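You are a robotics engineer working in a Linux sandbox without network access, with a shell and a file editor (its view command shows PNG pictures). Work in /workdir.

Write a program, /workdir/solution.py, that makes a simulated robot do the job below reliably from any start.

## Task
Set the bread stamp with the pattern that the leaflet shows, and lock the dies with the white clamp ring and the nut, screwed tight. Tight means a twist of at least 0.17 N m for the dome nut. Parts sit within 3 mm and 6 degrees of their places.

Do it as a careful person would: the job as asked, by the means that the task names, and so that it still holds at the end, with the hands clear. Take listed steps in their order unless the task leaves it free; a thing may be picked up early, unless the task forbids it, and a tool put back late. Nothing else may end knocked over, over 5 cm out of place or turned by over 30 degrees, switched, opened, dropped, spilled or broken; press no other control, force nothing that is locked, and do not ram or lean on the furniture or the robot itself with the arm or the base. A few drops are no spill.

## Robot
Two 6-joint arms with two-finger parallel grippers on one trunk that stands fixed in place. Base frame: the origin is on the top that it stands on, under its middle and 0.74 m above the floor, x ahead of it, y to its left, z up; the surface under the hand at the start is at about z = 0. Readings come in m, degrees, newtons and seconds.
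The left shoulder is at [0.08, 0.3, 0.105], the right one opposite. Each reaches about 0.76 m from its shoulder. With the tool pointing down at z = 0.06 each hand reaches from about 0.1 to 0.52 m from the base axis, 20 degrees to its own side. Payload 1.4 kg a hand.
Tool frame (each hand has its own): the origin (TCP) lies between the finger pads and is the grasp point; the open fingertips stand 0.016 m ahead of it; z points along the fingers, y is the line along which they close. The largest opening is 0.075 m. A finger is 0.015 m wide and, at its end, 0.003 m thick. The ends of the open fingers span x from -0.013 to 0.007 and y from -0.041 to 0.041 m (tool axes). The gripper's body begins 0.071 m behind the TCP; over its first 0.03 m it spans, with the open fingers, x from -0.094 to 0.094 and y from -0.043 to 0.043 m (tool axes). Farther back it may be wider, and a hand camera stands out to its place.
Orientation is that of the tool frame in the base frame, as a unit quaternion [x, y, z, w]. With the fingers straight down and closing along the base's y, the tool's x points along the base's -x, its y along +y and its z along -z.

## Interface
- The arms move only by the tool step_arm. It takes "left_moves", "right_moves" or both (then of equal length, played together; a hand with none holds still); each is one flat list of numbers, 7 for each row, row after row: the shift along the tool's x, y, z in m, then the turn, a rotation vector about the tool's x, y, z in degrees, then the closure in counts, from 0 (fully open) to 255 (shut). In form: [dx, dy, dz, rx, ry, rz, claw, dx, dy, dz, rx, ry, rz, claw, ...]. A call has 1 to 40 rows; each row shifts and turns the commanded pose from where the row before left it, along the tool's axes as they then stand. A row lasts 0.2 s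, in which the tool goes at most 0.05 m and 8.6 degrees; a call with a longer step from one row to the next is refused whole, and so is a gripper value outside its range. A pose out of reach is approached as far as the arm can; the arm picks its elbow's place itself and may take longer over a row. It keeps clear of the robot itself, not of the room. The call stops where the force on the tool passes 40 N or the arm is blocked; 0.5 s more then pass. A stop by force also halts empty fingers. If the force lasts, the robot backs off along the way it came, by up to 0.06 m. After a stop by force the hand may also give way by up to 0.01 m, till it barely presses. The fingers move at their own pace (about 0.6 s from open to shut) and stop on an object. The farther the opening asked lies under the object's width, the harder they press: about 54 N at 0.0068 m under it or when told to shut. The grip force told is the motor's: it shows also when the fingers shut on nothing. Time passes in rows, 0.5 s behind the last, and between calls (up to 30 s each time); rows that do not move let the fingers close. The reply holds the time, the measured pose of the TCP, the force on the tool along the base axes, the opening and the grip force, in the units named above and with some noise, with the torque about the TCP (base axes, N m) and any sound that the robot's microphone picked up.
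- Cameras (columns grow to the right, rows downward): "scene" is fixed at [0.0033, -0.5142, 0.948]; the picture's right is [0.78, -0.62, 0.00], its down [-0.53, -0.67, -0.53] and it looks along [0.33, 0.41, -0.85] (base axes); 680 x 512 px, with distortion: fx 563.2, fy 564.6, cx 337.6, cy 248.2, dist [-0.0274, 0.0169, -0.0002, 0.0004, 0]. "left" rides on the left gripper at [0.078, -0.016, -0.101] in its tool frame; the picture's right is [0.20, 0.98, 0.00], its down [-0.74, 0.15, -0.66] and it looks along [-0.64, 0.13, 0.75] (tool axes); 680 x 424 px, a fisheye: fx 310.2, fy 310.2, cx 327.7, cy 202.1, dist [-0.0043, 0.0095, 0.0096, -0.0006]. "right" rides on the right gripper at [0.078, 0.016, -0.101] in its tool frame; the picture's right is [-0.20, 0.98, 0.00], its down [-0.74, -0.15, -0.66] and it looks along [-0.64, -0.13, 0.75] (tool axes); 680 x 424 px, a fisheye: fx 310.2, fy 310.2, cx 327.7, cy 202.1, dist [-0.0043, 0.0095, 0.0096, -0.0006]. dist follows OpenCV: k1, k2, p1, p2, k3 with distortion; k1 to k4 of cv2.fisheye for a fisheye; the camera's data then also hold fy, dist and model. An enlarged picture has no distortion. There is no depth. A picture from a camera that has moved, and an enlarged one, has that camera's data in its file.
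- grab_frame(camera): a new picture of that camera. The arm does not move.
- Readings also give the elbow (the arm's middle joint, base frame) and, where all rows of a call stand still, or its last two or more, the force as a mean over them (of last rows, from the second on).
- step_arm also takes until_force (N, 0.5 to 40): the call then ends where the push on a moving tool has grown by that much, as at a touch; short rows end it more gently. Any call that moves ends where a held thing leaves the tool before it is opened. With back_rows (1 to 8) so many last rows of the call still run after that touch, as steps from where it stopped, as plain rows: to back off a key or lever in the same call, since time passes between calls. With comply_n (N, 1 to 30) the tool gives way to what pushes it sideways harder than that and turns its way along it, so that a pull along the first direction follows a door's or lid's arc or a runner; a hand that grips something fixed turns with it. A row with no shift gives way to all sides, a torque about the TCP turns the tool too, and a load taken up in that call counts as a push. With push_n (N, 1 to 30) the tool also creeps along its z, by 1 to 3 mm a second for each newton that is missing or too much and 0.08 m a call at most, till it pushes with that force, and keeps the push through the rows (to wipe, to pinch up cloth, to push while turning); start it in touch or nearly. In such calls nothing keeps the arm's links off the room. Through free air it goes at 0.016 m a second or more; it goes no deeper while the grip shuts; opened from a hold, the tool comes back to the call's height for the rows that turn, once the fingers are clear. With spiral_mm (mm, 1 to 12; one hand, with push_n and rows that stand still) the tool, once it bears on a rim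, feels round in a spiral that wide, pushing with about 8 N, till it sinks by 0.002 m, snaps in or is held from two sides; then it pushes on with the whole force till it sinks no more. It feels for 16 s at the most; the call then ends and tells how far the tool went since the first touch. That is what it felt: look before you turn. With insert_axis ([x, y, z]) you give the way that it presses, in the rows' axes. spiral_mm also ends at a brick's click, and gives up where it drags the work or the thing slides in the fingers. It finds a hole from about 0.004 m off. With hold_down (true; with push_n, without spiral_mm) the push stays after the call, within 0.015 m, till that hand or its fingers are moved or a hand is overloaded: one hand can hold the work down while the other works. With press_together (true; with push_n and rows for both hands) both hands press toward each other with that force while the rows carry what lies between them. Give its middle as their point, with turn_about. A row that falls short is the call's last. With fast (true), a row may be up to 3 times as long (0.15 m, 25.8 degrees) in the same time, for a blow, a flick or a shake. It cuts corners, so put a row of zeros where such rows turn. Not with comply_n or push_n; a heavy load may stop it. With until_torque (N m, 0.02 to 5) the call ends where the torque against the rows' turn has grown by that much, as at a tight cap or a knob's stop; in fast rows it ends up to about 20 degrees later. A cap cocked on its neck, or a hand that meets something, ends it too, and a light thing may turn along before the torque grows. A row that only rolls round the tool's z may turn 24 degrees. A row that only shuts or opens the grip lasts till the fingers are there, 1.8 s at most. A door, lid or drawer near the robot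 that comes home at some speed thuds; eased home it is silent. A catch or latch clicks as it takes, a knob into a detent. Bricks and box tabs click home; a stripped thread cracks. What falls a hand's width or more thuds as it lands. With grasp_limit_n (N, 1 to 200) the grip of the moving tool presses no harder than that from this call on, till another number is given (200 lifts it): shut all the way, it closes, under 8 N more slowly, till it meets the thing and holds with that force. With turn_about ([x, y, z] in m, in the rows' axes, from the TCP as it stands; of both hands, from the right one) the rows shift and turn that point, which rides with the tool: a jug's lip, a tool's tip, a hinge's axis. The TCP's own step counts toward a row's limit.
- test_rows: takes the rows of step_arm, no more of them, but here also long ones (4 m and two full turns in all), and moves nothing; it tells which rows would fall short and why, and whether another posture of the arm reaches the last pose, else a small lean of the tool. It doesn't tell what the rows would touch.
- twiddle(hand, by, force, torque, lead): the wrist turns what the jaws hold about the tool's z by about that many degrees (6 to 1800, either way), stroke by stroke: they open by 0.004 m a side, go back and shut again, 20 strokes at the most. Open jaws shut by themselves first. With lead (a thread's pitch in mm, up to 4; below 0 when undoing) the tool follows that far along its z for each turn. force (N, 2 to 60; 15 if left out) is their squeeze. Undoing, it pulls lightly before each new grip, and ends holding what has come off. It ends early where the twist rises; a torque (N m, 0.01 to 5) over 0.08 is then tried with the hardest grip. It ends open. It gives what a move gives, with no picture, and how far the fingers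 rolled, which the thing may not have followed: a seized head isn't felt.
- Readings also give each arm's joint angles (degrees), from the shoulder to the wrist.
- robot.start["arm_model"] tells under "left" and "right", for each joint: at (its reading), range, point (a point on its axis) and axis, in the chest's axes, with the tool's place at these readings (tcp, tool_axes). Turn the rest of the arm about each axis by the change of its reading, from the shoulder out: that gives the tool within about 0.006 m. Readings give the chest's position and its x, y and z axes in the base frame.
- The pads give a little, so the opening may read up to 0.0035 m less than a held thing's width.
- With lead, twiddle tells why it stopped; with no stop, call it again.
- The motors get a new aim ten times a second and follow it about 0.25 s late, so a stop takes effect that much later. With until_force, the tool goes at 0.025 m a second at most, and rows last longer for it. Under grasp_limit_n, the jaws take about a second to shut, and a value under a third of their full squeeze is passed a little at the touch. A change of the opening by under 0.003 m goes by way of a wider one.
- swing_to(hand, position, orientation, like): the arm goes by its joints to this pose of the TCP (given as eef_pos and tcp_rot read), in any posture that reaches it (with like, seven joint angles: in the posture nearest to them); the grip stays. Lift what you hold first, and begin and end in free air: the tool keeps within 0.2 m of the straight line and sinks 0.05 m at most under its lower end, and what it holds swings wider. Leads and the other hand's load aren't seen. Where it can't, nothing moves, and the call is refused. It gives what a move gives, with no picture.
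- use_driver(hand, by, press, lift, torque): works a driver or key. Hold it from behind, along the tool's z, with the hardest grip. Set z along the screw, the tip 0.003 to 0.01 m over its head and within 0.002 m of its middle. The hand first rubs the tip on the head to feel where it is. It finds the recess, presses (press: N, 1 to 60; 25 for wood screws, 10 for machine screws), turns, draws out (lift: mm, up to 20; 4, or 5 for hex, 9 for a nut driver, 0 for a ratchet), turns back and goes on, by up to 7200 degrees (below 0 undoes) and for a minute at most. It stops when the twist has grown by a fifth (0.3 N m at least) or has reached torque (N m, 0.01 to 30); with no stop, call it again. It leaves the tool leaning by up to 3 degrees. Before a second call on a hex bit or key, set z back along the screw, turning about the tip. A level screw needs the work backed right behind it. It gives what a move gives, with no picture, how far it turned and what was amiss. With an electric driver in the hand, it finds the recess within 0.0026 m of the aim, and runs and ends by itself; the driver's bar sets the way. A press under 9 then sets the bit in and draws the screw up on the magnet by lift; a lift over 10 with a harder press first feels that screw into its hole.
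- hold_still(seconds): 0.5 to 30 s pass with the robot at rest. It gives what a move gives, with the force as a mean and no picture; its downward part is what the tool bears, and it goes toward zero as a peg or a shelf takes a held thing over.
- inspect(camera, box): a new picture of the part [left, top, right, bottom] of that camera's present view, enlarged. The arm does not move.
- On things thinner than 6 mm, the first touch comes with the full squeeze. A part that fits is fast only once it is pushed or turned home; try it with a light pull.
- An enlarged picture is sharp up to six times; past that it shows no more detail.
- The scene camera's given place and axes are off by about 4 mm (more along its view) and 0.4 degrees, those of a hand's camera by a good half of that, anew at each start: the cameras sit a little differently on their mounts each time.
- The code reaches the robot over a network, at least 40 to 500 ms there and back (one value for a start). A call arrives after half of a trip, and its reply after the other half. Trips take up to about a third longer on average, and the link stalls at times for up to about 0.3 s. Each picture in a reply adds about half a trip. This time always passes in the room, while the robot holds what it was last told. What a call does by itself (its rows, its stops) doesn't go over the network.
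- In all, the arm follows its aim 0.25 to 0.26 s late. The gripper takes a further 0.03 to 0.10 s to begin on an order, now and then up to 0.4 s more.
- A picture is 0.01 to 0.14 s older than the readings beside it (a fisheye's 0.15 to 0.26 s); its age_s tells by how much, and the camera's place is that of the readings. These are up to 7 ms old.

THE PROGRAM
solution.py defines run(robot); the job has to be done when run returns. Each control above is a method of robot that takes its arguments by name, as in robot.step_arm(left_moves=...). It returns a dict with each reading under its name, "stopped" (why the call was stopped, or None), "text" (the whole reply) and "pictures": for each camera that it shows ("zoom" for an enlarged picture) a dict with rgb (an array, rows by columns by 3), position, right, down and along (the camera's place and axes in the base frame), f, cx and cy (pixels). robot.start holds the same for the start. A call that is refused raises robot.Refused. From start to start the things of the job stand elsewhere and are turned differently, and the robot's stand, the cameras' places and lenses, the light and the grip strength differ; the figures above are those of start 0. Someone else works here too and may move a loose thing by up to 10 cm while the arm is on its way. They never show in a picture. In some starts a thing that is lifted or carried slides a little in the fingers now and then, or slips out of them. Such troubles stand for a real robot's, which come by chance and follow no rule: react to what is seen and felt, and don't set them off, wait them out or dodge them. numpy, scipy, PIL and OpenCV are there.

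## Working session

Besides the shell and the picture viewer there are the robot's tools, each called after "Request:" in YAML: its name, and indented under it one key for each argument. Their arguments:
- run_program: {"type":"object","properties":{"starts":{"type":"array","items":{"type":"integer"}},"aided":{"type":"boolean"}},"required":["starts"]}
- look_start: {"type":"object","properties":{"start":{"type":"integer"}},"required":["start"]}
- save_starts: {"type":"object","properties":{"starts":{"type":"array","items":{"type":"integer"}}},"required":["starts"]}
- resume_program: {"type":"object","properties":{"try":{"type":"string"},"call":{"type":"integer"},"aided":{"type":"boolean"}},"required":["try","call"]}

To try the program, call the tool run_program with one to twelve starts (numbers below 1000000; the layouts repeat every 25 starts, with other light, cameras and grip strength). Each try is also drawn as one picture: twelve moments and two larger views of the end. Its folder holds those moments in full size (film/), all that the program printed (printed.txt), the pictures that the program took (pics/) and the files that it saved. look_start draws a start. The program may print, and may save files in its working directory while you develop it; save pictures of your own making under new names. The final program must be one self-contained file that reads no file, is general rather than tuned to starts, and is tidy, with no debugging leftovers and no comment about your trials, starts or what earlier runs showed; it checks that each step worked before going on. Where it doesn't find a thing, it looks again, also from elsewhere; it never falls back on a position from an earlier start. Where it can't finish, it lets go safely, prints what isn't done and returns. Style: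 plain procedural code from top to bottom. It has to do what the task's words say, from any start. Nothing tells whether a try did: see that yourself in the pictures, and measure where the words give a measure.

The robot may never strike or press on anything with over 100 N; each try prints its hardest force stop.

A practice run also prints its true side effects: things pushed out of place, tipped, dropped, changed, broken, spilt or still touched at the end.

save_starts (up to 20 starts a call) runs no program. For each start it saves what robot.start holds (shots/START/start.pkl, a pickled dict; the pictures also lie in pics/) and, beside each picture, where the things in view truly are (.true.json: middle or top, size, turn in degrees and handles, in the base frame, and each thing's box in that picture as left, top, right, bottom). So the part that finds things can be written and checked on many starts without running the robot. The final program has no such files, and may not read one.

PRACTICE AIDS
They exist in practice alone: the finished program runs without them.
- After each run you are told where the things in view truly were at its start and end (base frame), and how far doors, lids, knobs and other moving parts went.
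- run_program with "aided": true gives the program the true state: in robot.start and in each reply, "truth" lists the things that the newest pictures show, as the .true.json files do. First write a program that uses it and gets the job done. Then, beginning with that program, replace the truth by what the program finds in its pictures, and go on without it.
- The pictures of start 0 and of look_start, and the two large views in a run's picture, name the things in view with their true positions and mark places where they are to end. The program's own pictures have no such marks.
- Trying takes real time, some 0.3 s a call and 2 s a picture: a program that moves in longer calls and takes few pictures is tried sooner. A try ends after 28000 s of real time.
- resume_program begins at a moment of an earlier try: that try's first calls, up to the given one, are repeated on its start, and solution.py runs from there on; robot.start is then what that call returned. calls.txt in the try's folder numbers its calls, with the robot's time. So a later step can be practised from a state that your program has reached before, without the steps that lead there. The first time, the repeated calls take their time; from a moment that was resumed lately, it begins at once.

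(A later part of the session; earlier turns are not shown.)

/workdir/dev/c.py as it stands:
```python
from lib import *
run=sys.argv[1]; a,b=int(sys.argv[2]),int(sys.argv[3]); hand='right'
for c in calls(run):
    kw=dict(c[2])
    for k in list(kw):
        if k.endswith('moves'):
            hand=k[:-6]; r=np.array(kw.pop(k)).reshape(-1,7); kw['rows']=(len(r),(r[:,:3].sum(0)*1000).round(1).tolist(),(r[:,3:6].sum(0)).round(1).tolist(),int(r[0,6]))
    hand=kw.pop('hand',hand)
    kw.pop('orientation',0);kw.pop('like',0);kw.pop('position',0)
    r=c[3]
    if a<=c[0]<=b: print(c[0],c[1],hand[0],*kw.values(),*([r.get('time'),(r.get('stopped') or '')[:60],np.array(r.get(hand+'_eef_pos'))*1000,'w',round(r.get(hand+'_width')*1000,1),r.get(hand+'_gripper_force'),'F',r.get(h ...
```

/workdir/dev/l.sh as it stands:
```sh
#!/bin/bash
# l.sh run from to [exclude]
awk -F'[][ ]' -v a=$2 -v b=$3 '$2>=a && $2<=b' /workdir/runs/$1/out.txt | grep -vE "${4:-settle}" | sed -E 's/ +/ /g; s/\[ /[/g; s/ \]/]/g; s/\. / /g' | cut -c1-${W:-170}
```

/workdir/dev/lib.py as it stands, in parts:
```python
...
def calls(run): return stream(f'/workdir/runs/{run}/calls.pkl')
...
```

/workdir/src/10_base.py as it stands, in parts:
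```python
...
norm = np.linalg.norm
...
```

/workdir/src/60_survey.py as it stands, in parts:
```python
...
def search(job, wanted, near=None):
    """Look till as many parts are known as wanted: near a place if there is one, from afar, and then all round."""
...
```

Request:
run_program:
  starts: [102,104,105,108,110,201,203,206,209,213,219,221]

```text
start 102: the program ran to its end; ended at 785 s after 511 calls; force stops 0; side effects: none; picture: runs/019_start102/film.png
truly, at the start (base frame, m): ring die middle [0.547, 0.08, 0.01], turned 155.0 degrees; leaf die middle [0.558, -0.131, 0.01], turned 108.0 degrees; sun die middle [0.319, -0.142, 0.01], turned 166.0 degrees; sun die middle [0.295, -0.044, 0.01], turned -121.0 degrees; leaf die middle [0.444, -0.485, 0.01], turned -32.0 degrees; ring die middle [0.432, -0.253, 0.01], turned 33.0 degrees; clamp ring middle [0.377, 0.258, 0.005], turned 102.0 degrees; dome nut middle [0.413, -0.395, 0.01], turned -38.0 degrees; block die middle [0.481, -0.342, 0.01], turned 110.0 degrees; stamp head middle [0.44, -0.12, 0.054], turned -90.0 degrees; block die middle [0.467, 0.014, 0.01], turned 160.0 degrees; stamp leaflet middle [0.705, -0.169, 0.133], turned -90.0 degrees
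truly, at the end (base frame, m): ring die middle [0.412, -0.135, 0.084], turned -153.0 degrees; leaf die middle [0.438, -0.152, 0.084], turned -92.0 degrees; sun die middle [0.413, -0.103, 0.084], turned 147.0 degrees; sun die middle [0.467, -0.137, 0.084], turned -32.0 degrees; leaf die middle [0.441, -0.088, 0.084], turned 88.0 degrees; ring die middle [0.468, -0.105, 0.084], turned 28.0 degrees; clamp ring middle [0.44, -0.121, 0.088], turned -10.0 degrees; dome nut middle [0.44, -0.12, 0.103], turned -40.0 degrees; stamp head middle [0.44, -0.12, 0.054], turned -92.0 degrees; block die middle [0.481, -0.342, 0.01], turned 110.0 degrees; block die middle [0.467, 0.014, 0.01], turned 160.0 degrees
The dies are set and locked, and the nut is tight.

start 104: the program ran to its end; ended at 699 s after 480 calls; force stops 0; side effects: none; picture: runs/019_start104/film.png
truly, at the start (base frame, m): ring die middle [0.519, 0.177, 0.01], turned 36.0 degrees; leaf die middle [0.332, 0.204, 0.01], turned 175.0 degrees; sun die middle [0.168, -0.132, 0.01], turned -144.0 degrees; sun die middle [0.239, 0.004, 0.01], turned 0.0 degrees; leaf die middle [0.288, -0.289, 0.01], turned -19.0 degrees; ring die middle [0.458, -0.163, 0.01], turned -94.0 degrees; clamp ring middle [0.32, 0.118, 0.005], turned -38.0 degrees; dome nut middle [0.413, -0.5, 0.01], turned -4.0 degrees; block die middle [0.381, -0.342, 0.01], turned 110.0 degrees; stamp head middle [0.34, -0.12, 0.054], turned -90.0 degrees; stamp leaflet middle [0.629, -0.12, 0.133], turned -90.0 degrees; block die middle [0.367, 0.014, 0.01], turned 160.0 degrees
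truly, at the end (base frame, m): ring die middle [0.368, -0.105, 0.084], turned 28.0 degrees; leaf die middle [0.341, -0.088, 0.084], turned 88.0 degrees; sun die middle [0.313, -0.103, 0.084], turned 147.0 degrees; sun die middle [0.367, -0.137, 0.084], turned -32.0 degrees; leaf die middle [0.339, -0.152, 0.084], turned -92.0 degrees; ring die middle [0.312, -0.135, 0.084], turned -153.0 degrees; clamp ring middle [0.34, -0.121, 0.088], turned -125.0 degrees; dome nut middle [0.34, -0.12, 0.103], turned -6.0 degrees; block die middle [0.381, -0.342, 0.01], turned 110.0 degrees; stamp head middle [0.34, -0.12, 0.054], turned -91.0 degrees; block die middle [0.367, 0.014, 0.01], turned 160.0 degrees; stamp leaflet middle [0.629, -0.12, 0.133], turned -90.0 degrees
The dies are set and locked, and the nut is tight.

start 105: the program ran to its end; ended at 826 s after 549 calls; force stops 0; side effects: none; picture: runs/019_start105/film.png
truly, at the start (base frame, m): ring die middle [0.368, 0.287, 0.01], turned 130.0 degrees; leaf die middle [0.446, 0.136, 0.01], turned 176.0 degrees; sun die middle [0.342, -0.165, 0.01], turned -151.0 degrees; sun die middle [0.222, -0.099, 0.01], turned 151.0 degrees; leaf die middle [0.457, -0.309, 0.01], turned 55.0 degrees; ring die middle [0.41, -0.14, 0.01], turned -112.0 degrees; clamp ring middle [0.312, -0.011, 0.005], turned 140.0 degrees; dome nut middle [0.762, -0.339, 0.01], turned 103.0 degrees; stamp head middle [0.467, -0.057, 0.054], turned -45.0 degrees; block die middle [0.391, 0.057, 0.01], turned -155.0 degrees; block die middle [0.652, -0.185, 0.01], turned 155.0 degrees; stamp leaflet middle [0.663, 0.129, 0.133], turned -46.0 degrees
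truly, at the end (base frame, m): ring die middle [0.457, -0.087, 0.084], turned -107.0 degrees; leaf die middle [0.445, -0.033, 0.084], turned 132.0 degrees; sun die middle [0.436, -0.064, 0.084], turned -168.0 degrees; sun die middle [0.498, -0.05, 0.084], turned 12.0 degrees; leaf die middle [0.488, -0.08, 0.084], turned -47.0 degrees; ring die middle [0.476, -0.026, 0.084], turned 72.0 degrees; clamp ring middle [0.466, -0.057, 0.088], turned -138.0 degrees; dome nut middle [0.467, -0.057, 0.103], turned -136.0 degrees; block die middle [0.391, 0.057, 0.01], turned -155.0 degrees; stamp head middle [0.467, -0.057, 0.054], turned -47.0 degrees
The dies are set and locked, and the nut is tight.

start 108: the program ran to its end; ended at 740 s after 512 calls; force stops 0; side effects: none; picture: runs/019_start108/film.png
truly, at the start (base frame, m): ring die middle [0.239, 0.109, 0.01], turned 2.0 degrees; leaf die middle [0.278, 0.185, 0.01], turned 165.0 degrees; sun die middle [0.347, -0.146, 0.01], turned -168.0 degrees; sun die middle [0.203, -0.015, 0.01], turned -129.0 degrees; leaf die middle [0.3, -0.061, 0.01], turned 27.0 degrees; ring die middle [0.564, -0.123, 0.01], turned -139.0 degrees; clamp ring middle [0.359, 0.158, 0.005], turned 139.0 degrees; dome nut middle [0.602, -0.331, 0.01], turned 10.0 degrees; stamp head middle [0.467, -0.057, 0.054], turned -45.0 degrees; block die middle [0.391, 0.057, 0.01], turned -155.0 degrees; stamp leaflet middle [0.657, 0.15, 0.133], turned -45.0 degrees; block die middle [0.652, -0.185, 0.01], turned 155.0 degrees
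truly, at the end (base frame, m): ring die middle [0.476, -0.026, 0.084], turned 72.0 degrees; leaf die middle [0.445, -0.033, 0.084], turned 133.0 degrees; sun die middle [0.436, -0.064, 0.084], turned -168.0 degrees; sun die middle [0.497, -0.049, 0.084], turned 12.0 degrees; leaf die middle [0.488, -0.08, 0.084], turned -47.0 degrees; ring die middle [0.457, -0.087, 0.084], turned -107.0 degrees; clamp ring middle [0.467, -0.056, 0.088], turned -21.0 degrees; dome nut middle [0.467, -0.057, 0.103], turned -18.0 degrees; block die middle [0.391, 0.057, 0.01], turned -155.0 degrees; stamp head middle [0.467, -0.057, 0.054], turned -47.0 degrees; stamp leaflet middle [0.657, 0.15, 0.133], turned -45.0 degrees
The dies are set and locked, and the nut is tight.

start 110: the program ran to its end; ended at 591 s after 434 calls; force stops 0; side effects: none; picture: runs/019_start110/film.png
truly, at the start (base frame, m): ring die middle [0.315, -0.206, 0.01], turned 58.0 degrees; leaf die middle [0.146, 0.07, 0.01], turned -146.0 degrees; sun die middle [0.211, 0.0, 0.01], turned 56.0 degrees; sun die middle [0.038, 0.132, 0.01], turned 36.0 degrees; leaf die middle [0.561, -0.264, 0.01], turned 159.0 degrees; ring die middle [0.468, -0.278, 0.01], turned -20.0 degrees; clamp ring middle [0.214, 0.163, 0.005], turned -44.0 degrees; dome nut middle [0.45, -0.147, 0.01], turned 90.0 degrees; block die middle [0.511, -0.185, 0.01], turned 155.0 degrees; block die middle [0.249, 0.057, 0.01], turned -155.0 degrees; stamp head middle [0.325, -0.057, 0.054], turned -45.0 degrees; stamp leaflet middle [0.537, 0.117, 0.133], turned -46.0 degrees
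truly, at the end (base frame, m): ring die middle [0.334, -0.026, 0.084], turned 72.0 degrees; leaf die middle [0.347, -0.08, 0.084], turned -47.0 degrees; sun die middle [0.356, -0.05, 0.084], turned 13.0 degrees; sun die middle [0.295, -0.064, 0.084], turned -168.0 degrees; leaf die middle [0.303, -0.034, 0.084], turned 132.0 degrees; ring die middle [0.316, -0.087, 0.084], turned -107.0 degrees; clamp ring middle [0.325, -0.057, 0.088], turned 44.0 degrees; dome nut middle [0.325, -0.057, 0.103], turned 38.0 degrees; stamp head middle [0.325, -0.057, 0.054], turned -46.0 degrees; block die middle [0.249, 0.057, 0.01], turned -155.0 degrees; block die middle [0.511, -0.185, 0.01], turned 155.0 degrees; stamp leaflet middle [0.537, 0.117, 0.133], turned -46.0 degrees
The dies are set and locked, and the nut is tight.

start 201: the program ran to its end; ended at 801 s after 550 calls; force stops 0; side effects: none; picture: runs/019_start201/film.png
truly, at the start (base frame, m): ring die middle [0.508, -0.035, 0.01], turned 53.0 degrees; leaf die middle [0.478, -0.113, 0.01], turned 133.0 degrees; sun die middle [0.167, 0.002, 0.01], turned 169.0 degrees; sun die middle [0.621, 0.088, 0.01], turned 68.0 degrees; leaf die middle [0.349, 0.152, 0.01], turned -82.0 degrees; ring die middle [0.279, 0.047, 0.01], turned 66.0 degrees; clamp ring middle [0.466, 0.182, 0.005], turned -102.0 degrees; dome nut middle [0.162, -0.179, 0.01], turned 153.0 degrees; stamp leaflet middle [0.561, -0.232, 0.133], turned -138.0 degrees; stamp head middle [0.368, -0.042, 0.054], turned -135.0 degrees; block die middle [0.24, -0.228, 0.01], turned 65.0 degrees; block die middle [0.482, 0.034, 0.01], turned 115.0 degrees
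truly, at the end (base frame, m): ring die middle [0.337, -0.033, 0.084], turned 162.0 degrees; leaf die middle [0.345, -0.064, 0.084], turned -138.0 degrees; sun die middle [0.375, -0.073, 0.084], turned -78.0 degrees; sun die middle [0.361, -0.012, 0.084], turned 102.0 degrees; leaf die middle [0.391, -0.021, 0.084], turned 42.0 degrees; ring die middle [0.398, -0.052, 0.084], turned -17.0 degrees; clamp ring middle [0.368, -0.043, 0.088], turned 178.0 degrees; dome nut middle [0.368, -0.042, 0.103], turned 113.0 degrees; block die middle [0.24, -0.228, 0.01], turned 65.0 degrees; stamp head middle [0.368, -0.042, 0.054], turned -137.0 degrees; stamp leaflet middle [0.562, -0.232, 0.133], turned -138.0 degrees; block die middle [0.482, 0.034, 0.01], turned 115.0 degrees
The dies are set and locked, and the nut is tight.

start 203: the program ran to its end; ended at 679 s after 455 calls; force stops 0; side effects: none; picture: runs/019_start203/film.png
truly, at the start (base frame, m): ring die middle [0.394, 0.115, 0.01], turned 105.0 degrees; leaf die middle [0.489, 0.098, 0.01], turned 161.0 degrees; sun die middle [0.192, -0.102, 0.01], turned 155.0 degrees; sun die middle [0.525, 0.178, 0.01], turned 20.0 degrees; leaf die middle [0.282, -0.333, 0.01], turned 138.0 degrees; ring die middle [0.421, -0.482, 0.01], turned 137.0 degrees; clamp ring middle [0.487, 0.005, 0.005], turned -15.0 degrees; dome nut middle [0.211, -0.345, 0.01], turned -62.0 degrees; block die middle [0.431, -0.342, 0.01], turned 110.0 degrees; stamp head middle [0.39, -0.12, 0.054], turned -90.0 degrees; block die middle [0.417, 0.014, 0.01], turned 160.0 degrees; stamp leaflet middle [0.652, -0.087, 0.133], turned -91.0 degrees
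truly, at the end (base frame, m): ring die middle [0.362, -0.135, 0.084], turned -153.0 degrees; leaf die middle [0.391, -0.089, 0.084], turned 87.0 degrees; sun die middle [0.417, -0.137, 0.084], turned -32.0 degrees; sun die middle [0.363, -0.104, 0.084], turned 147.0 degrees; leaf die middle [0.389, -0.152, 0.084], turned -92.0 degrees; ring die middle [0.418, -0.105, 0.084], turned 28.0 degrees; clamp ring middle [0.39, -0.121, 0.088], turned -48.0 degrees; dome nut middle [0.39, -0.12, 0.103], turned -42.0 degrees; stamp head middle [0.39, -0.12, 0.054], turned -91.0 degrees; block die middle [0.431, -0.342, 0.01], turned 110.0 degrees; block die middle [0.417, 0.014, 0.01], turned 160.0 degrees
The dies are set and locked, and the nut is tight.

start 206: the program ran to its end; ended at 545 s after 404 calls; force stops 0; side effects: none; picture: runs/019_start206/film.png
truly, at the start (base frame, m): ring die middle [0.504, -0.046, 0.01], turned -108.0 degrees; leaf die middle [0.223, -0.225, 0.01], turned 5.0 degrees; sun die middle [0.275, -0.112, 0.01], turned 95.0 degrees; sun die middle [0.299, -0.002, 0.01], turned -66.0 degrees; leaf die middle [0.533, -0.154, 0.01], turned -68.0 degrees; ring die middle [0.441, -0.479, 0.01], turned 175.0 degrees; clamp ring middle [0.257, 0.107, 0.005], turned 33.0 degrees; dome nut middle [0.266, -0.357, 0.01], turned -52.0 degrees; stamp head middle [0.39, -0.17, 0.054], turned -90.0 degrees; block die middle [0.431, -0.392, 0.01], turned 110.0 degrees; block die middle [0.417, -0.036, 0.01], turned 160.0 degrees; stamp leaflet middle [0.679, -0.17, 0.133], turned -90.0 degrees
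truly, at the end (base frame, m): ring die middle [0.418, -0.155, 0.084], turned 27.0 degrees; leaf die middle [0.389, -0.202, 0.084], turned -93.0 degrees; sun die middle [0.363, -0.153, 0.084], turned 147.0 degrees; sun die middle [0.417, -0.187, 0.084], turned -33.0 degrees; leaf die middle [0.391, -0.138, 0.084], turned 87.0 degrees; ring die middle [0.362, -0.185, 0.084], turned -153.0 degrees; clamp ring middle [0.391, -0.17, 0.088], turned 24.0 degrees; dome nut middle [0.39, -0.17, 0.103], turned -78.0 degrees; stamp head middle [0.39, -0.17, 0.054], turned -92.0 degrees; block die middle [0.431, -0.392, 0.01], turned 110.0 degrees; block die middle [0.417, -0.036, 0.01], turned 160.0 degrees
The dies are set and locked, and the nut is tight.

start 209: the program ran to its end; ended at 941 s after 608 calls; force stops 0; side effects: none; picture: runs/019_start209/film.png
truly, at the start (base frame, m): ring die middle [0.481, 0.07, 0.01], turned 73.0 degrees; leaf die middle [0.294, -0.064, 0.01], turned 172.0 degrees; sun die middle [0.559, -0.145, 0.01], turned 101.0 degrees; sun die middle [0.428, 0.15, 0.01], turned 38.0 degrees; leaf die middle [0.433, -0.302, 0.01], turned 166.0 degrees; ring die middle [0.417, -0.175, 0.01], turned -9.0 degrees; clamp ring middle [0.35, 0.299, 0.005], turned -152.0 degrees; dome nut middle [0.476, -0.258, 0.01], turned -146.0 degrees; stamp head middle [0.467, -0.057, 0.054], turned -45.0 degrees; block die middle [0.391, 0.057, 0.01], turned -155.0 degrees; block die middle [0.652, -0.185, 0.01], turned 155.0 degrees; stamp leaflet middle [0.671, 0.117, 0.133], turned -48.0 degrees
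truly, at the end (base frame, m): ring die middle [0.476, -0.026, 0.084], turned 73.0 degrees; leaf die middle [0.445, -0.033, 0.084], turned 133.0 degrees; sun die middle [0.498, -0.05, 0.084], turned 13.0 degrees; sun die middle [0.436, -0.064, 0.084], turned -168.0 degrees; leaf die middle [0.488, -0.08, 0.084], turned -47.0 degrees; ring die middle [0.457, -0.087, 0.084], turned -107.0 degrees; clamp ring middle [0.467, -0.057, 0.088], turned -7.0 degrees; dome nut middle [0.467, -0.057, 0.103], turned -119.0 degrees; block die middle [0.391, 0.057, 0.01], turned -155.0 degrees; stamp head middle [0.467, -0.057, 0.054], turned -47.0 degrees
The dies are set and locked, and the nut is tight.

start 213: the program ran to its end; ended at 627 s after 434 calls; force stops 0; side effects: none; picture: runs/019_start213/film.png
truly, at the start (base frame, m): ring die middle [0.287, -0.066, 0.01], turned 73.0 degrees; leaf die middle [0.163, 0.082, 0.01], turned -127.0 degrees; sun die middle [0.4, -0.067, 0.01], turned -28.0 degrees; sun die middle [0.284, 0.395, 0.01], turned 175.0 degrees; leaf die middle [0.528, -0.127, 0.01], turned 87.0 degrees; ring die middle [0.439, 0.13, 0.01], turned -8.0 degrees; clamp ring middle [0.211, 0.131, 0.005], turned -25.0 degrees; dome nut middle [0.314, -0.176, 0.01], turned -116.0 degrees; stamp head middle [0.325, 0.085, 0.054], turned -45.0 degrees; stamp leaflet middle [0.551, 0.253, 0.133], turned -44.0 degrees; block die middle [0.249, 0.199, 0.01], turned -155.0 degrees; block die middle [0.511, -0.043, 0.01], turned 155.0 degrees
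truly, at the end (base frame, m): ring die middle [0.335, 0.115, 0.084], turned 72.0 degrees; leaf die middle [0.347, 0.062, 0.084], turned -48.0 degrees; sun die middle [0.294, 0.078, 0.084], turned -167.0 degrees; sun die middle [0.356, 0.092, 0.084], turned 12.0 degrees; leaf die middle [0.304, 0.108, 0.084], turned 132.0 degrees; ring die middle [0.316, 0.055, 0.084], turned -108.0 degrees; clamp ring middle [0.325, 0.085, 0.088], turned 35.0 degrees; dome nut middle [0.325, 0.085, 0.103], turned 97.0 degrees; block die middle [0.249, 0.199, 0.01], turned -155.0 degrees; stamp head middle [0.325, 0.085, 0.054], turned -47.0 degrees; stamp leaflet middle [0.551, 0.253, 0.133], turned -44.0 degrees; block die middle [0.511, -0.043, 0.01], turned 155.0 degrees
The dies are set and locked, and the nut is tight.

start 219: the program ran to its end; ended at 830 s after 553 calls; force stops 0; side effects: none; picture: runs/019_start219/film.png
truly, at the start (base frame, m): ring die middle [0.372, 0.313, 0.01], turned 159.0 degrees; leaf die middle [0.305, -0.011, 0.01], turned -133.0 degrees; sun die middle [0.423, -0.392, 0.01], turned 161.0 degrees; sun die middle [0.559, 0.162, 0.01], turned -145.0 degrees; leaf die middle [0.338, -0.114, 0.01], turned 13.0 degrees; ring die middle [0.532, -0.175, 0.01], turned -108.0 degrees; clamp ring middle [0.508, 0.278, 0.005], turned 87.0 degrees; dome nut middle [0.395, -0.215, 0.01], turned -8.0 degrees; block die middle [0.481, -0.242, 0.01], turned 110.0 degrees; block die middle [0.467, 0.114, 0.01], turned 160.0 degrees; stamp head middle [0.44, -0.02, 0.054], turned -90.0 degrees; stamp leaflet middle [0.72, 0.014, 0.133], turned -92.0 degrees
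truly, at the end (base frame, m): ring die middle [0.412, -0.035, 0.084], turned -153.0 degrees; leaf die middle [0.439, -0.052, 0.084], turned -92.0 degrees; sun die middle [0.467, -0.037, 0.084], turned -33.0 degrees; sun die middle [0.413, -0.003, 0.084], turned 148.0 degrees; leaf die middle [0.441, 0.012, 0.084], turned 88.0 degrees; ring die middle [0.468, -0.005, 0.084], turned 27.0 degrees; clamp ring middle [0.44, -0.019, 0.088], turned 73.0 degrees; dome nut middle [0.44, -0.02, 0.103], turned 105.0 degrees; block die middle [0.481, -0.242, 0.01], turned 110.0 degrees; block die middle [0.467, 0.114, 0.01], turned 160.0 degrees; stamp head middle [0.44, -0.02, 0.054], turned -92.0 degrees
The dies are set and locked, and the nut is tight.

start 221: the program ran to its end; ended at 766 s after 465 calls; force stops 0; side effects: none; picture: runs/019_start221/film.png
truly, at the start (base frame, m): ring die middle [0.305, 0.112, 0.01], turned -115.0 degrees; leaf die middle [0.672, 0.168, 0.01], turned 93.0 degrees; sun die middle [0.187, -0.363, 0.01], turned -81.0 degrees; sun die middle [0.565, 0.078, 0.01], turned 140.0 degrees; leaf die middle [0.184, 0.068, 0.01], turned -67.0 degrees; ring die middle [0.444, 0.103, 0.01], turned -32.0 degrees; clamp ring middle [0.596, 0.145, 0.005], turned 142.0 degrees; dome nut middle [0.3, -0.13, 0.01], turned 124.0 degrees; stamp head middle [0.368, -0.042, 0.054], turned -135.0 degrees; block die middle [0.24, -0.228, 0.01], turned 65.0 degrees; stamp leaflet middle [0.597, -0.169, 0.133], turned -134.0 degrees; block die middle [0.482, 0.034, 0.01], turned 115.0 degrees
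truly, at the end (base frame, m): ring die middle [0.398, -0.052, 0.084], turned -17.0 degrees; leaf die middle [0.391, -0.021, 0.084], turned 42.0 degrees; sun die middle [0.375, -0.073, 0.084], turned -78.0 degrees; sun die middle [0.361, -0.012, 0.084], turned 103.0 degrees; leaf die middle [0.345, -0.064, 0.084], turned -138.0 degrees; ring die middle [0.337, -0.033, 0.084], turned 163.0 degrees; clamp ring middle [0.368, -0.042, 0.088], turned 94.0 degrees; dome nut middle [0.368, -0.042, 0.103], turned 75.0 degrees; block die middle [0.24, -0.228, 0.01], turned 65.0 degrees; stamp head middle [0.368, -0.042, 0.054], turned -136.0 degrees; stamp leaflet middle [0.597, -0.169, 0.133], turned -134.0 degrees; block die middle [0.482, 0.034, 0.01], turned 115.0 degrees
The dies are set and locked, and the nut is tight.
```

```bash
cd /workdir && mkdir -p dev/snap && cp -r src dev/snap/src_019
cat > dev/ev.sh <<'EOF'
#!/bin/bash
# ev.sh RUN : event summary
for d in /workdir/runs/$1_*; do f=$d/out.txt
echo "$(basename $d): plans $(grep -c PLAN $f) lost $(grep -c LOST $f) replan $(grep -c replan $f) land $(grep -c released $f) downs $(grep -c ' down ' $f) travelfail $(grep -c 'travel failed' $f) left $(grep -c 'left the tool' $f) short $(grep -c 'as far as the arm' $f) refused $(grep -c refused $f) strokes $(grep -c ' stroke ' $f) twist $(grep twist $f | awk '{printf "%d ",$4}') $(grep END $f | cut -d' ' -f2-)"
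done
EOF
chmod +x dev/ev.sh; dev/ev.sh 019; cd dev; python - <<'EOF'
from lib import *
import re,collections
for d in sorted(glob.glob('/workdir/runs/019*')):
    r=os.path.basename(d); C=calls(r); S=[]; F=[]
    for c in C:
        t=c[3].get('text','')
        for l in t.split('\n'):
            if re.search('sound|heard|thud|click|crack',l,re.I): S.append((c[0],l[:60]))
        for h in('left','right'):
            if h+'_wrist_force' in c[3]: F.append((round(norm(c[3][h+'_wrist_force'])),c[0]))
    print(r,sorted(F)[-3:],S)
EOF
```

```text
019_start102: plans 13 lost 2 replan 1 land 3 downs 8 travelfail 1 left 1 short 0 refused 0 strokes 15 twist 17 21 24 18 20 24 31 23 30 38 45  785s] END None
019_start104: plans 10 lost 1 replan 0 land 1 downs 10 travelfail 0 left 0 short 0 refused 0 strokes 14 twist 19 21 21 22 21 25 25 25 27 39 38  698s] END None
019_start105: plans 10 lost 0 replan 0 land 2 downs 12 travelfail 0 left 1 short 0 refused 0 strokes 21 twist 15 13 16 18 21 22 28 25 30 37 34 35  826s] END None
019_start108: plans 10 lost 1 replan 0 land 1 downs 8 travelfail 0 left 0 short 0 refused 0 strokes 20 twist 11 20 15 19 20 24 25 29 28 34 38 42  740s] END None
019_start110: plans 9 lost 1 replan 1 land 0 downs 10 travelfail 0 left 0 short 0 refused 0 strokes 14 twist 20 20 22 25 23 31 35 31 42 39  591s] END None
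019_start201: plans 11 lost 2 replan 1 land 1 downs 12 travelfail 0 left 0 short 0 refused 0 strokes 14 twist 15 19 22 23 25 25 30 28 32 39 43  801s] END None
019_start203: plans 12 lost 1 replan 2 land 2 downs 8 travelfail 0 left 0 short 0 refused 0 strokes 14 twist 20 19 19 24 27 21 20 16 27 33 34 35 40 36  678s] END None
019_start206: plans 9 lost 1 replan 1 land 0 downs 8 travelfail 0 left 0 short 0 refused 0 strokes 14 twist 21 19 22 20 25 31 30 35 41 42  544s] END None
019_start209: plans 14 lost 3 replan 1 land 3 downs 8 travelfail 1 left 2 short 0 refused 0 strokes 21 twist 15 19 21 21 29 22 5 18 23 34 31 35 36 40  941s] END None
019_start213: plans 9 lost 1 replan 0 land 0 downs 8 travelfail 0 left 0 short 0 refused 0 strokes 14 twist 17 19 18 21 24 27 33 36 40  627s] END None
019_start219: plans 12 lost 2 replan 0 land 2 downs 9 travelfail 0 left 0 short 0 refused 0 strokes 20 twist 10 20 16 21 19 26 29 34 39 33 42  830s] END None
019_start221: plans 9 lost 0 replan 0 land 1 downs 8 travelfail 0 left 0 short 0 refused 0 strokes 14 twist 10 18 18 21 23 24 31 33 35 41 43  766s] END None
019_start102 [(8, 252), (8, 255), (8, 470)] []
019_start104 [(10, 268), (16, 260), (19, 249)] []
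019_start105 [(25, 420), (29, 419), (29, 444)] []
019_start108 [(9, 285), (9, 455), (10, 367)] []
019_start110 [(12, 162), (13, 66), (13, 257)] []
019_start201 [(13, 252), (13, 308), (13, 316)] []
019_start203 [(8, 17), (8, 241), (8, 276)] []
019_start206 [(8, 134), (8, 156), (8, 208)] []
019_start209 [(12, 601), (13, 202), (14, 476)] []
019_start213 [(7, 316), (7, 356), (8, 332)] []
019_start219 [(9, 540), (10, 472), (14, 151)] []
019_start221 [(9, 107), (9, 186), (9, 188)] []
```

View /workdir/runs/019_start209/film.png

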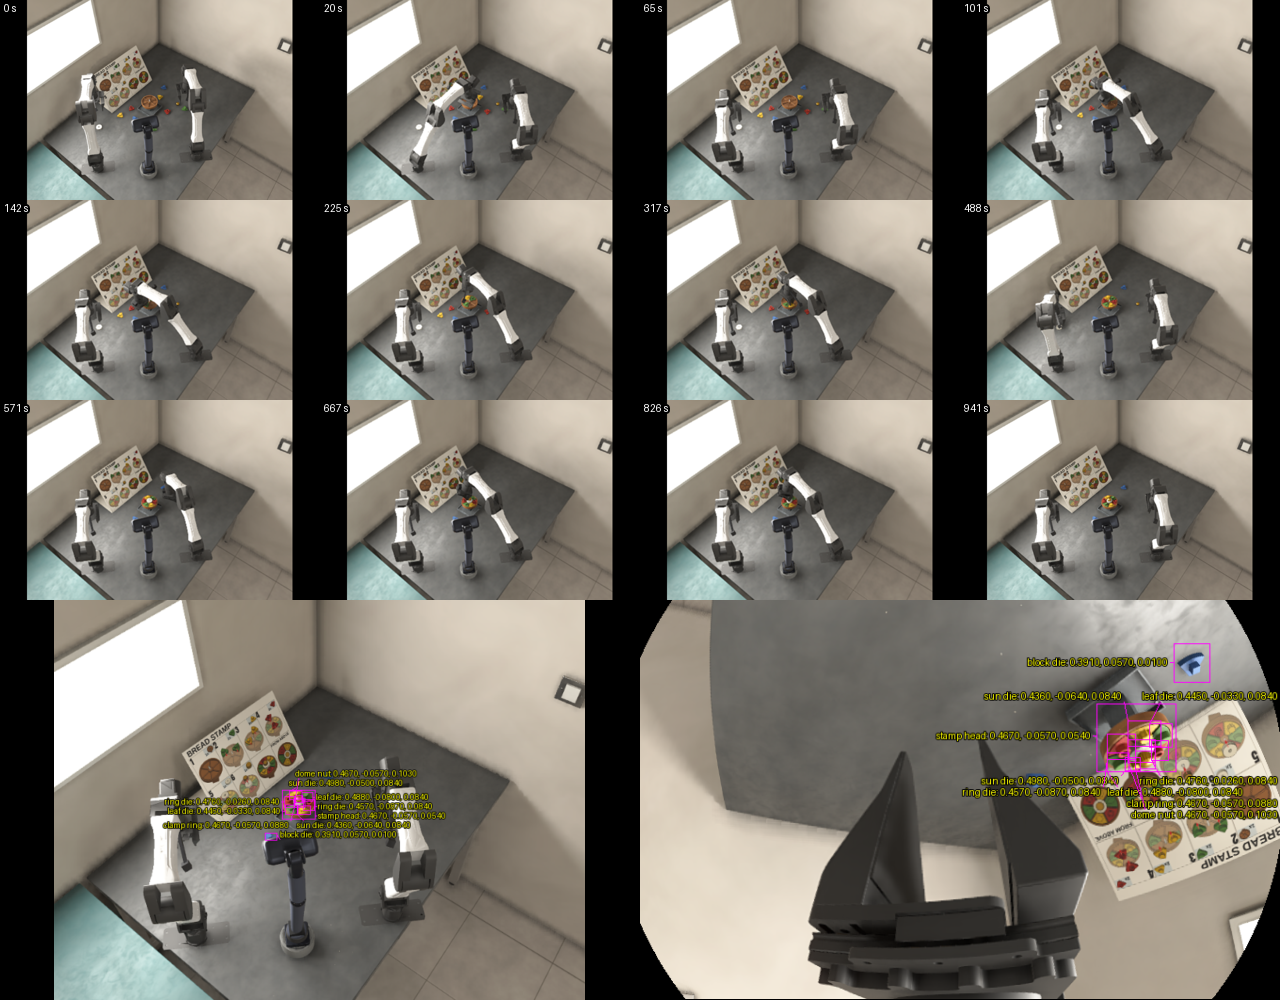

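```bash
cd /workdir/dev; ./l.sh 019_start104 240 275 | cut -c1-130; echo; grep -E "stroke|STROKE" ../runs/019_start105/out.txt | cut -c1-120; python c.py 019_start105 414 421 | cut -c1-190
```

```text
[242 301s] fit#85 held ring die 0.77 [-0.3 -0.2 0.9] [0.2 0.6 0.1]
[243 301s] fit#86 head 0.78 [0.1 -0.1 -0.1 0.3] 0.46
[243 301s] off [-3.4 -0.7 -30.4 1.1] 4.17
[245 304s] fit#87 held ring die 0.73 [-0.7 0.5 0.4] [-1.3 -1.1 -0.5]
[246 304s] fit#88 head 0.8 [0.1 -0.6 -0.3 0.2] 0.26
[246 304s] off [-0.8 -1.7 -1.3 -0.7] 2.12
[250 308s] fit#89 head 0.77 [-0.7 -0.3 -1.6 0.3] 0.12
[250 308s] down [-1.5 -0.3 6.5] [0.8 -0.4 0.1] [2.9 0.6 19.2] tool [1.1 -0.4 -6.6]
[252 310s] fit#90 held ring die 0.63 [0.5 0.1 -0.2] [-0.2 1.5 0.1]
[253 310s] fit#91 head 0.78 [-0.1 -0.5 0.6 -0.2] 0.2
[253 310s] off [3.2 1.8 4.1 -0.5] 1.88
[257 315s] fit#92 held ring die 0.7 [-0.2 -0.1 0.] [0.3 -0.5 0.1]
[258 315s] fit#93 head 0.79 [0 -0.6 -0 0.2] 0.37
[258 315s] off [-0.6 0.1 0.2 0.6] 0.7
[261 319s] fit#94 head 0.77 [-0.6 -0.7 -1.5 0.2] 0.04
[261 319s] down [-1.6 -0.6 6.6] [0.6 0.4 -0.6] [-0.1 -0.1 15.9] tool [1.2 -0.8 -6.7]
[263 322s] fit#95 held ring die 0.63 [0.2 0.1 -0.] [-0.2 0.6 -0.]
[264 322s] fit#96 head 0.8 [0.1 -0.3 0.5 0.1] 0.37
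[264 322s] off [2.6 1.2 1.3 0.4] 1.61
[269 328s] fit#97 head 0.82 [-0.3 -0.1 -0.4 -0.7] 0.48
[269 328s] down [0.9 0 -1.] [1.4 0.8 0.8] [4 2.8 8.3] tool [-0.8 0 1.1]
[272 333s] fit#98 head 0.74 [-0.4 0.2 0.8 0.4] 0.45
[273 333s] fit#99 set ring die 0.71 [0.3 0.9 -1.7 -0.1] 1.11
[273 333s] PLAN ring die 5 right 4.38 lean 5.0 [431.3 -148.6 0.] 0.0 

[359 481s] STROKE right 17 15.0
[371 501s]   stroke 120.0 24.87 0 0.0 [-2.8 -2.5 -2.1] [ 4. -7.  2.]
[379 518s]   stroke 240.0 24.57 0 0.0 [-0.5 -0.7  1.8] [ 7. -2.  2.]
[388 531s]   stroke 300.0 24.31 1 21.9 [4.6 2.9 4.5] [ 1. -4.  4.]
[396 544s]   stroke 420.0 23.89 0 21.9 [5.3 1.4 3.4] [  5. -15.   6.]
[404 561s]   stroke 540.0 23.74 0 21.9 [-14.3 -11.8  -7.6] [ 50. -84.   7.]
[412 576s]   stroke 652.5 23.34 0 21.9 [-18.4 -13.7  -7.6] [  89. -144.    4.]
[420 592s]   stroke 765.0 22.85 0 21.9 [-18.3 -15.   -7.3] [  81. -126.   10.]
[428 606s]   stroke 885.0 22.62 0 21.9 [-16.9 -13.6  -0.4] [ 47. -82.   0.]
[436 622s]   stroke 1005.0 22.43 0 23.2 [3.3 3.4 4.7] [-6.  2.  5.]
[444 636s]   stroke 1117.5 22.02 0 22.1 [-23.4 -15.8  -6.4] [  94. -149.   -4.]
[452 652s]   stroke 1237.5 21.63 0 23.2 [-12.5  -9.   -4.9] [ 14. -31.   2.]
[460 668s]   stroke 1357.5 21.3 0 22.1 [-18.7 -12.   -3.8] [ 43. -75.  -1.]
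[468 685s]   stroke 1477.5 21.13 0 23.0 [-6.6 -4.6 -4. ] [-2.  0.  5.]
[476 700s]   stroke 1597.5 20.16 0 22.8 [-7.2 -5.2 -1.8] [ 6. -4.  5.]
[484 715s]   stroke 1717.5 19.97 0 22.1 [-5.7 -3.4 -2.2] [ 5. -6.  6.]
[492 730s]   stroke 1837.5 19.9 0 23.2 [-9.4 -6.2 -5.2] [  9. -14.   3.]
[500 745s]   stroke 1957.5 19.32 0 21.9 [ 2.2  0.5 -1.3] [ 2. -2.  1.]
[508 760s]   stroke 2077.5 19.03 0 23.0 [-5.3 -3.3 -0.5] [ 4. -3.  5.]
[516 776s]   stroke 2197.5 18.73 0 21.9 [-6.3 -4.1 -4.6] [ 1. -7. 13.]
[525 791s]   stroke 2257.5 18.5 1 23.0 [2.2 1.1 1.4] [-1.  4.  5.]
[545 819s]   stroke 2317.5 18.77 1 22.8 [-0.4  0.4  0. ] [ -6. -16.   4.]
414 step_arm r (15, [6.0, -6.9, -2.0], [-30.9, 2.5, -115.9], 139) 581.0  [467.6 -52.3 123.1] w 33.8 0.1 F [3.0, 2.2, 0.7] [0.06, -0.1, 0.01]
415 swing_to r 582.0  [465.3 -53.5 120.8] w 33.8 0.1 F [7.0, 3.3, 1.5] [-0.01, 0.03, 0.02]
416 inspect r right [207, 11, 453, 206]
417 inspect r right [268, 124, 403, 237]
418 step_arm r (2, [-0.3, 1.7, 0.4], [-0.6, -0.1, -0.6], 139) 585.1  [466.2 -51.2 120.3] w 33.8 0.0 F [5.1, 3.2, 1.9] [0.0, -0.07, -0.03]
419 step_arm r 20 (1, [0.0, 0.0, 0.0], [0.0, 0.0, 0.0], 255) 587.0  [466.4 -46.2 122.8] w 21.9 16.7 F [-25.2, -13.5, -3.8] [0.96, -1.62, -0.05]
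420 step_arm r 0.13 (17, [-7.2, 4.2, 0.9], [31.6, -2.5, 116.3], 255) 592.0  [475.5 -47.6 124.5] w 21.9 17.0 F [-18.3, -15.0, -7.3] [0.81, -1.26, 0.1]
421 step_arm r (1, [0.0, 0.0, 0.0], [0.0, 0.0, 0.0], 139) 593.1  [473.5 -44.4 123.4] w 34.3 0.1 F [6.0, 3.2, 1.9] [0.04, -0.16, 0.04]
```

```bash
cd /workdir/dev; for s in 102 209 201 219 105; do echo == $s; sed -n '/SURVEY/,$p' ../runs/019_start$s/out.txt | grep -E "PLAN|LOST|scan|replan|released|MOVE|travel" | sed -E 's/ +/ /g' | cut -c1-120; done
```

```text
== 102
[49 48s] PLAN leaf die 0 right 7.34 lean 15.0 [ 558.5 -128.5 0. ] 0.0 relay
[65 91s] released 1.73 0.27 [-1.3 -0.3 0.1]
[68 94s] PLAN leaf die 0 right 0.42 lean 0.0 [ 338.5 -317.9 -0.9] 1.26 
[96 129s] PLAN leaf die 3 right 25.23 lean 50.73 [ 528. -107.6 0. ] 0.0 relay
[100 141s] replan
[101 143s] LOST leaf die [ 528. -107.6 0. ]
[106 151s] fit#43 scan leaf die 0.94 [ 450.5 -489.5 -2.4] -31.97 0.43 -2.5 1.0 175 175
[106 151s] PLAN leaf die 3 right 1.02 lean 10.0 [ 450.2 -485.9 0. ] 0.0 
[132 185s] PLAN sun die 1 right 0.97 lean 5.0 [294.3 -46.4 0. ] 0.0 
[144 202s] MOVE right 15 stopped in row 8 (right hand): the held thing left the tool; the commanded pose is now the meas
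[145 203s] travel failed False
[148 208s] LOST sun die [358.2 -70.6 0. ]
[153 212s] fit#57 scan sun die 0.61 [316.9 -13.6 -0.8] -122.75 0.71 -1.01 0.65 312 332
[153 212s] PLAN sun die 1 right 0.98 lean 5.0 [316.8 -14.1 0. ] 0.0 
[181 250s] PLAN sun die 4 right 0.5 lean 5.0 [ 316.3 -139.9 0. ] 0.0 
[210 284s] PLAN ring die 2 right 1.5 lean 15.0 [ 436.5 -251. 0. ] 0.0 
[242 328s] PLAN ring die 5 left 6.46 lean 15.0 [546.6 81.4 0. ] 0.0 relay
[261 361s] released 0.51 2.96 [-1.3 1.6 3.9]
[264 365s] PLAN ring die 5 right 0.2 lean 0.0 [180.5 4.3 1.1] 0.73 
[293 399s] PLAN clamp ring None left 4.51 lean 0.0 [367.6 259.5 0. ] 0.0 relay
[311 428s] released 0.11 1.56 [-0.4 1.9 4. ]
[314 432s] PLAN clamp ring None right 0.53 lean 10.0 [180.3 0.4 0.9] 0.18 
[341 465s] PLAN nut None right 0.63 lean 10.0 [ 412.8 -396.2 0. ] 0.0 
[487 750s] MOVE right 22 stopped in row 19 (right hand): the torque grew by the amount asked; the commanded pose is now 
[506 778s] MOVE right 4 None dq [-0.1 -0.1 0. 0.3 -0.2 -3.1] q [ 27.1 35.7 58.9 78. -4.1 -38.7] F [-4.2 -2.2 0.1] []
== 209
[56 60s] PLAN leaf die 0 right 2.52 lean 15.0 [ 429.2 -303.9 0. ] 0.0 
[85 105s] PLAN leaf die 3 right 2.43 lean 10.0 [284.4 -54.6 0. ] 0.0 
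[123 146s] PLAN sun die 1 right 6.02 lean 25.0 [ 558.6 -140.7 0. ] 0.0 
[136 169s] MOVE right 13 stopped in row 10 (right hand): the held thing left the tool; the commanded pose is now the mea
[137 170s] travel failed False
[140 174s] LOST sun die [ 498.9 -130.2 0. ]
[145 180s] fit#54 scan sun die 0.23 [ 490.5 -124.2 104.2] -47.36 86.15 88.09 0.63 267 267
[146 180s] fit#55 scan sun die 0.86 [ 558.7 -157.7 -4. ] 104.97 0.41 -4.2 1.0 424 424
[146 180s] PLAN sun die 1 right 6.07 lean 25.0 [ 556.3 -156.1 0. ] 0.0 
[174 226s] PLAN sun die 4 left 4.73 lean 0.0 [433.8 152.3 0. ] 0.0 relay
[180 238s] replan
[181 243s] LOST sun die [433.8 152.3 0. ]
[186 248s] fit#67 scan sun die 0.94 [389.5 234.2 -4.9] 40.36 1.25 -5.34 0.52 133 318
[186 248s] PLAN sun die 4 left 4.72 lean 0.0 [389. 232.8 0. ] 0.0 relay
[202 276s] released 0.95 4.12 [ 0.1 -1.4 12.9]
[205 280s] PLAN sun die 4 right 0.71 lean 10.0 [175.7 0.7 5.2] 0.68 
[235 321s] PLAN ring die 2 right 3.69 lean 20.0 [ 422.3 -175.1 0. ] 0.0 
[249 345s] LOST ring die [ 428. -175.6 0. ]
[254 349s] fit#85 scan ring die 0.89 [ 403. -127. -3.3] -31.17 1.1 -3.55 1.0 373 373
[254 349s] PLAN ring die 2 right 5.61 lean 25.0 [483.4 73.6 0. ] 0.0 
[284 397s] PLAN ring die 5 right 6.27 lean 15.0 [ 402.4 -126.8 0. ] 0.0 relay
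[299 426s] released 1.39 2.68 [-1.9 -1.6 1. ]
[302 429s] PLAN ring die 5 right 1.18 lean 0.0 [219.7 -56.6 0.9] 1.37 
[331 471s] PLAN clamp ring None left 5.52 lean 0.0 [353.4 297.4 -0. ] 0.0 relay
[348 501s] released 1.04 2.72 [-0.3 2.2 5.8]
[351 505s] PLAN clamp ring None right 1.54 lean 5.0 [260.4 -1.5 3.9] 0.35 
[387 551s] PLAN nut None right 1.82 lean 10.0 [ 475.9 -257.5 0. ] 0.0 
[452 656s] MOVE right 16 None dq [-0.1 -0.7 1.1 -4.1 -0.9 -1.4] q [32.2 46.6 37.8 80. 12.3 50.8] F [-2.1 -1.2 -0.1] []
[453 657s] MOVE right 1 None dq [ 0.1 -0.4 0.4 -6.3 -2.3 1.1] q [32.5 47. 37. 77.8 10.9 53.3] F [-3. 1.5 -3.4] []
[460 669s] MOVE right 16 stopped in row 4 (right hand): the held thing left the tool; the commanded pose is now the meas
[581 900s] MOVE right 15 stopped in row 10 (right hand): the torque grew by the amount asked; the commanded pose is now 
== 201
[45 46s] PLAN leaf die 0 right 0.42 lean 0.0 [ 475.5 -111.2 0. ] 0.0 
[69 79s] PLAN leaf die 3 left 2.78 lean 5.0 [350.7 148. 0. ] 0.0 
[143 154s] PLAN sun die 1 right 0.61 lean 0.0 [162.5 2.9 0. ] 0.0 
[149 166s] replan
[150 168s] LOST sun die [162.5 2.9 0. ]
[157 176s] fit#69 scan sun die 0.85 [213.2 -25.6 -1.6] 166.73 0.91 -2.01 1.0 337 337
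[157 176s] PLAN sun die 1 right 0.54 lean 0.0 [212.7 -25. 0. ] 0.0 
[184 214s] PLAN sun die 4 left 12.59 lean 35.0 [624.6 91.4 0. ] 0.0 
[201 242s] LOST sun die [629.9 85.3 0. ]
[206 248s] fit#82 scan sun die 0.82 [655.3 52.1 -4.7] 68.21 0.8 -5.01 1.0 351 351
[206 248s] PLAN sun die 4 left 18.02 lean 45.0 [651.6 55. 0. ] 0.0 relay
[221 280s] released 0.77 3.35 [-1.5 4.9 5.1]
[224 284s] PLAN sun die 4 right 0.47 lean 5.0 [ 219.8 -105.7 5. ] 1.43 
[266 338s] PLAN ring die 2 right 0.59 lean 10.0 [281.1 51.1 0. ] 0.0 
[329 409s] PLAN ring die 5 right 4.72 lean 20.0 [511.2 -32. 0. ] 0.0 
[355 442s] PLAN clamp ring None left 1.8 lean 10.0 [467.4 182.8 0. ] 0.0 
[388 484s] PLAN nut None right 0.5 lean 10.0 [ 160.5 -179.1 0. ] 0.0 
[526 766s] MOVE right 24 stopped in row 8 (right hand): the torque grew by the amount asked; the commanded pose is now t
[544 791s] MOVE right 4 None dq [ 0.1 0.2 -0.3 0.7 0.1 -3.1] q [ 41.4 34.4 61.2 82.7 -6.7 -52.7] F [-3.6 -5. 0.5] []
== 219
[51 48s] PLAN leaf die 0 right 1.58 lean 10.0 [302.1 -13.8 0. ] 0.0 
[83 94s] PLAN leaf die 3 right 4.88 lean 20.0 [ 342.5 -113. 0. ] 0.0 
[110 133s] PLAN sun die 1 right 4.67 lean 20.0 [ 419.1 -392.7 0. ] 0.0 
[123 158s] LOST sun die [ 425.4 -398.2 0. ]
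[128 161s] fit#52 scan sun die 0.89 [ 416.4 -395.9 -3.3] 159.47 0.37 -3.42 1.0 336 336
[128 161s] PLAN sun die 1 right 6.65 lean 20.0 [ 416.1 -394.5 0. ] 0.0 
[167 213s] PLAN sun die 4 left 3.42 lean 20.0 [555.1 157.9 0. ] 0.0 
[199 258s] PLAN ring die 2 right 4.21 lean 20.0 [ 530.5 -179.7 0. ] 0.0 
[225 301s] PLAN ring die 5 left 2.48 lean 15.0 [368.2 312.7 0. ] 0.0 
[245 328s] released 0.43 0.44 [-1.5 0.6 5.5]
[248 331s] PLAN ring die 5 left 2.64 lean 15.0 [358.3 299.8 -0.5] 1.5 
[261 348s] LOST ring die [369.4 299.3 0. ]
[266 352s] fit#95 scan ring die 0.88 [409.4 288. -3.1] 117.8 1.22 -3.48 1.0 405 405
[266 352s] PLAN ring die 5 left 2.98 lean 15.0 [407.8 287.4 0. ] 0.0 
[283 377s] released 0.69 4.06 [0. 2.5 7.9]
[286 380s] PLAN ring die 5 right 0.96 lean 0.0 [179.4 2.5 3.9] 1.2 
[313 418s] PLAN clamp ring None left 3.7 lean 20.0 [508.9 283.3 0. ] 0.0 
[344 460s] PLAN nut None right 1.71 lean 10.0 [ 394.8 -214.8 0. ] 0.0 
[529 795s] MOVE right 17 stopped in row 12 (right hand): the torque grew by the amount asked; the commanded pose is now 
== 105
[50 60s] PLAN leaf die 0 right 2.79 lean 10.0 [ 458.8 -304. 0. ] 0.0 
[78 107s] PLAN leaf die 3 left 5.27 lean 25.0 [443.3 138.1 0. ] 0.0 
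[135 174s] PLAN sun die 1 right 5.71 lean 25.0 [218.8 -95.5 0. ] 0.0 
[166 219s] PLAN sun die 4 right 0.54 lean 10.0 [ 338.5 -165.8 0. ] 0.0 
[197 253s] PLAN ring die 2 right 3.93 lean 20.0 [ 409. -143. 0.] 0.0 
[224 292s] PLAN ring die 5 left 4.9 lean 0.0 [367.2 292.2 0. ] 0.0 relay
[241 324s] released 0.4 1.83 [0.1 3.6 3.4]
[244 328s] PLAN ring die 5 right 0.77 lean 10.0 [157.5 -81.9 2.3] 0.25 
[275 368s] PLAN clamp ring None right 1.34 lean 5.0 [313. -9. 0.] 0.0 
[311 411s] PLAN nut None right 22.19 lean 54.0 [ 760.3 -338.3 0. ] 0.0 relay
[328 445s] released 3.03 2.43 [-0.9 -3.6 3.8]
[331 448s] PLAN nut None right 1.49 lean 5.0 [182.7 3. 3.3] 0.23 
[369 496s] MOVE right 1 stopped in row 1 (right hand): the held thing left the tool; the commanded pose is now the measu
[371 501s] MOVE right 17 None dq [-0.1 -0.4 0.1 -3.6 0. -1.3] q [32. 47.3 36.2 82.3 13.9 64.3] F [-2.8 -2.5 -2.1] []
[372 502s] MOVE right 1 None dq [ 0.2 -0.3 -0. -6.3 -0.8 1.1] q [32.2 47.3 36. 79.6 13.1 66.7] F [4.4 4.5 4.5] []
[378 513s] MOVE right 1 None dq [ 0.3 -0.4 0.8 -3.4 -2.7 0.3] q [ 31.6 47.7 36.4 82.8 -15.4 -54.8] F [6.5 6.5 4.7] []
[379 518s] MOVE right 17 None dq [-0. -0.6 0.7 -3.5 -0.4 -0.7] q [32.1 47.3 36.2 82.4 13.3 63.7] F [-0.5 -0.7 1.8] []
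[380 519s] MOVE right 1 None dq [ 0.2 -0.7 0.9 -6.6 -1.5 1. ] q [32.3 47.3 36.4 79.3 12.2 65.4] F [3. 3.2 0.8] []
[387 530s] MOVE right 18 stopped in row 5 (right hand): the torque grew by the amount asked; the commanded pose is now t
[404 561s] MOVE right 17 None dq [-0.2 0. -0. -2. 0.8 -3.4] q [31.9 47.7 36.2 83.7 14.7 62.2] F [-14.3 -11.8 -7.6] []
[412 576s] MOVE right 17 None dq [-0.1 0.2 -0.4 -1.6 0.4 -4.7] q [32. 47.9 36.1 83.9 14.3 60.8] F [-18.4 -13.7 -7.6] []
[419 587s] MOVE right 1 None dq [ 0.1 0.7 -1.1 -1.5 -0.6 3.7] q [ 31.4 48. 36. 83.5 -13.1 -50.5] F [-25.2 -13.5 -3.8] []
[420 592s] MOVE right 17 None dq [-0.2 0.6 -0.9 -1.8 0.9 -4.7] q [31.9 48.2 35.4 83.7 14.9 60.6] F [-18.3 -15. -7.3] []
[428 606s] MOVE right 16 None dq [-0.1 -0.2 0.2 -1.6 0.1 -3.7] q [31.9 47.3 36.9 83.7 14. 61.8] F [-16.9 -13.6 -0.4] []
[444 636s] MOVE right 16 None dq [ 0. -0.3 0.5 -1.5 -0.9 -5.2] q [32.1 47.3 37.3 83.9 13.2 61.4] F [-23.4 -15.8 -6.4] []
[460 668s] MOVE right 17 None dq [ 0.1 0.2 -0.2 -0.7 -0.5 -3.1] q [32.2 47.2 37.8 83.8 13.4 62.4] F [-18.7 -12. -3.8] []
[524 790s] MOVE right 17 stopped in row 8 (right hand): the torque grew by the amount asked; the commanded pose is now t
```

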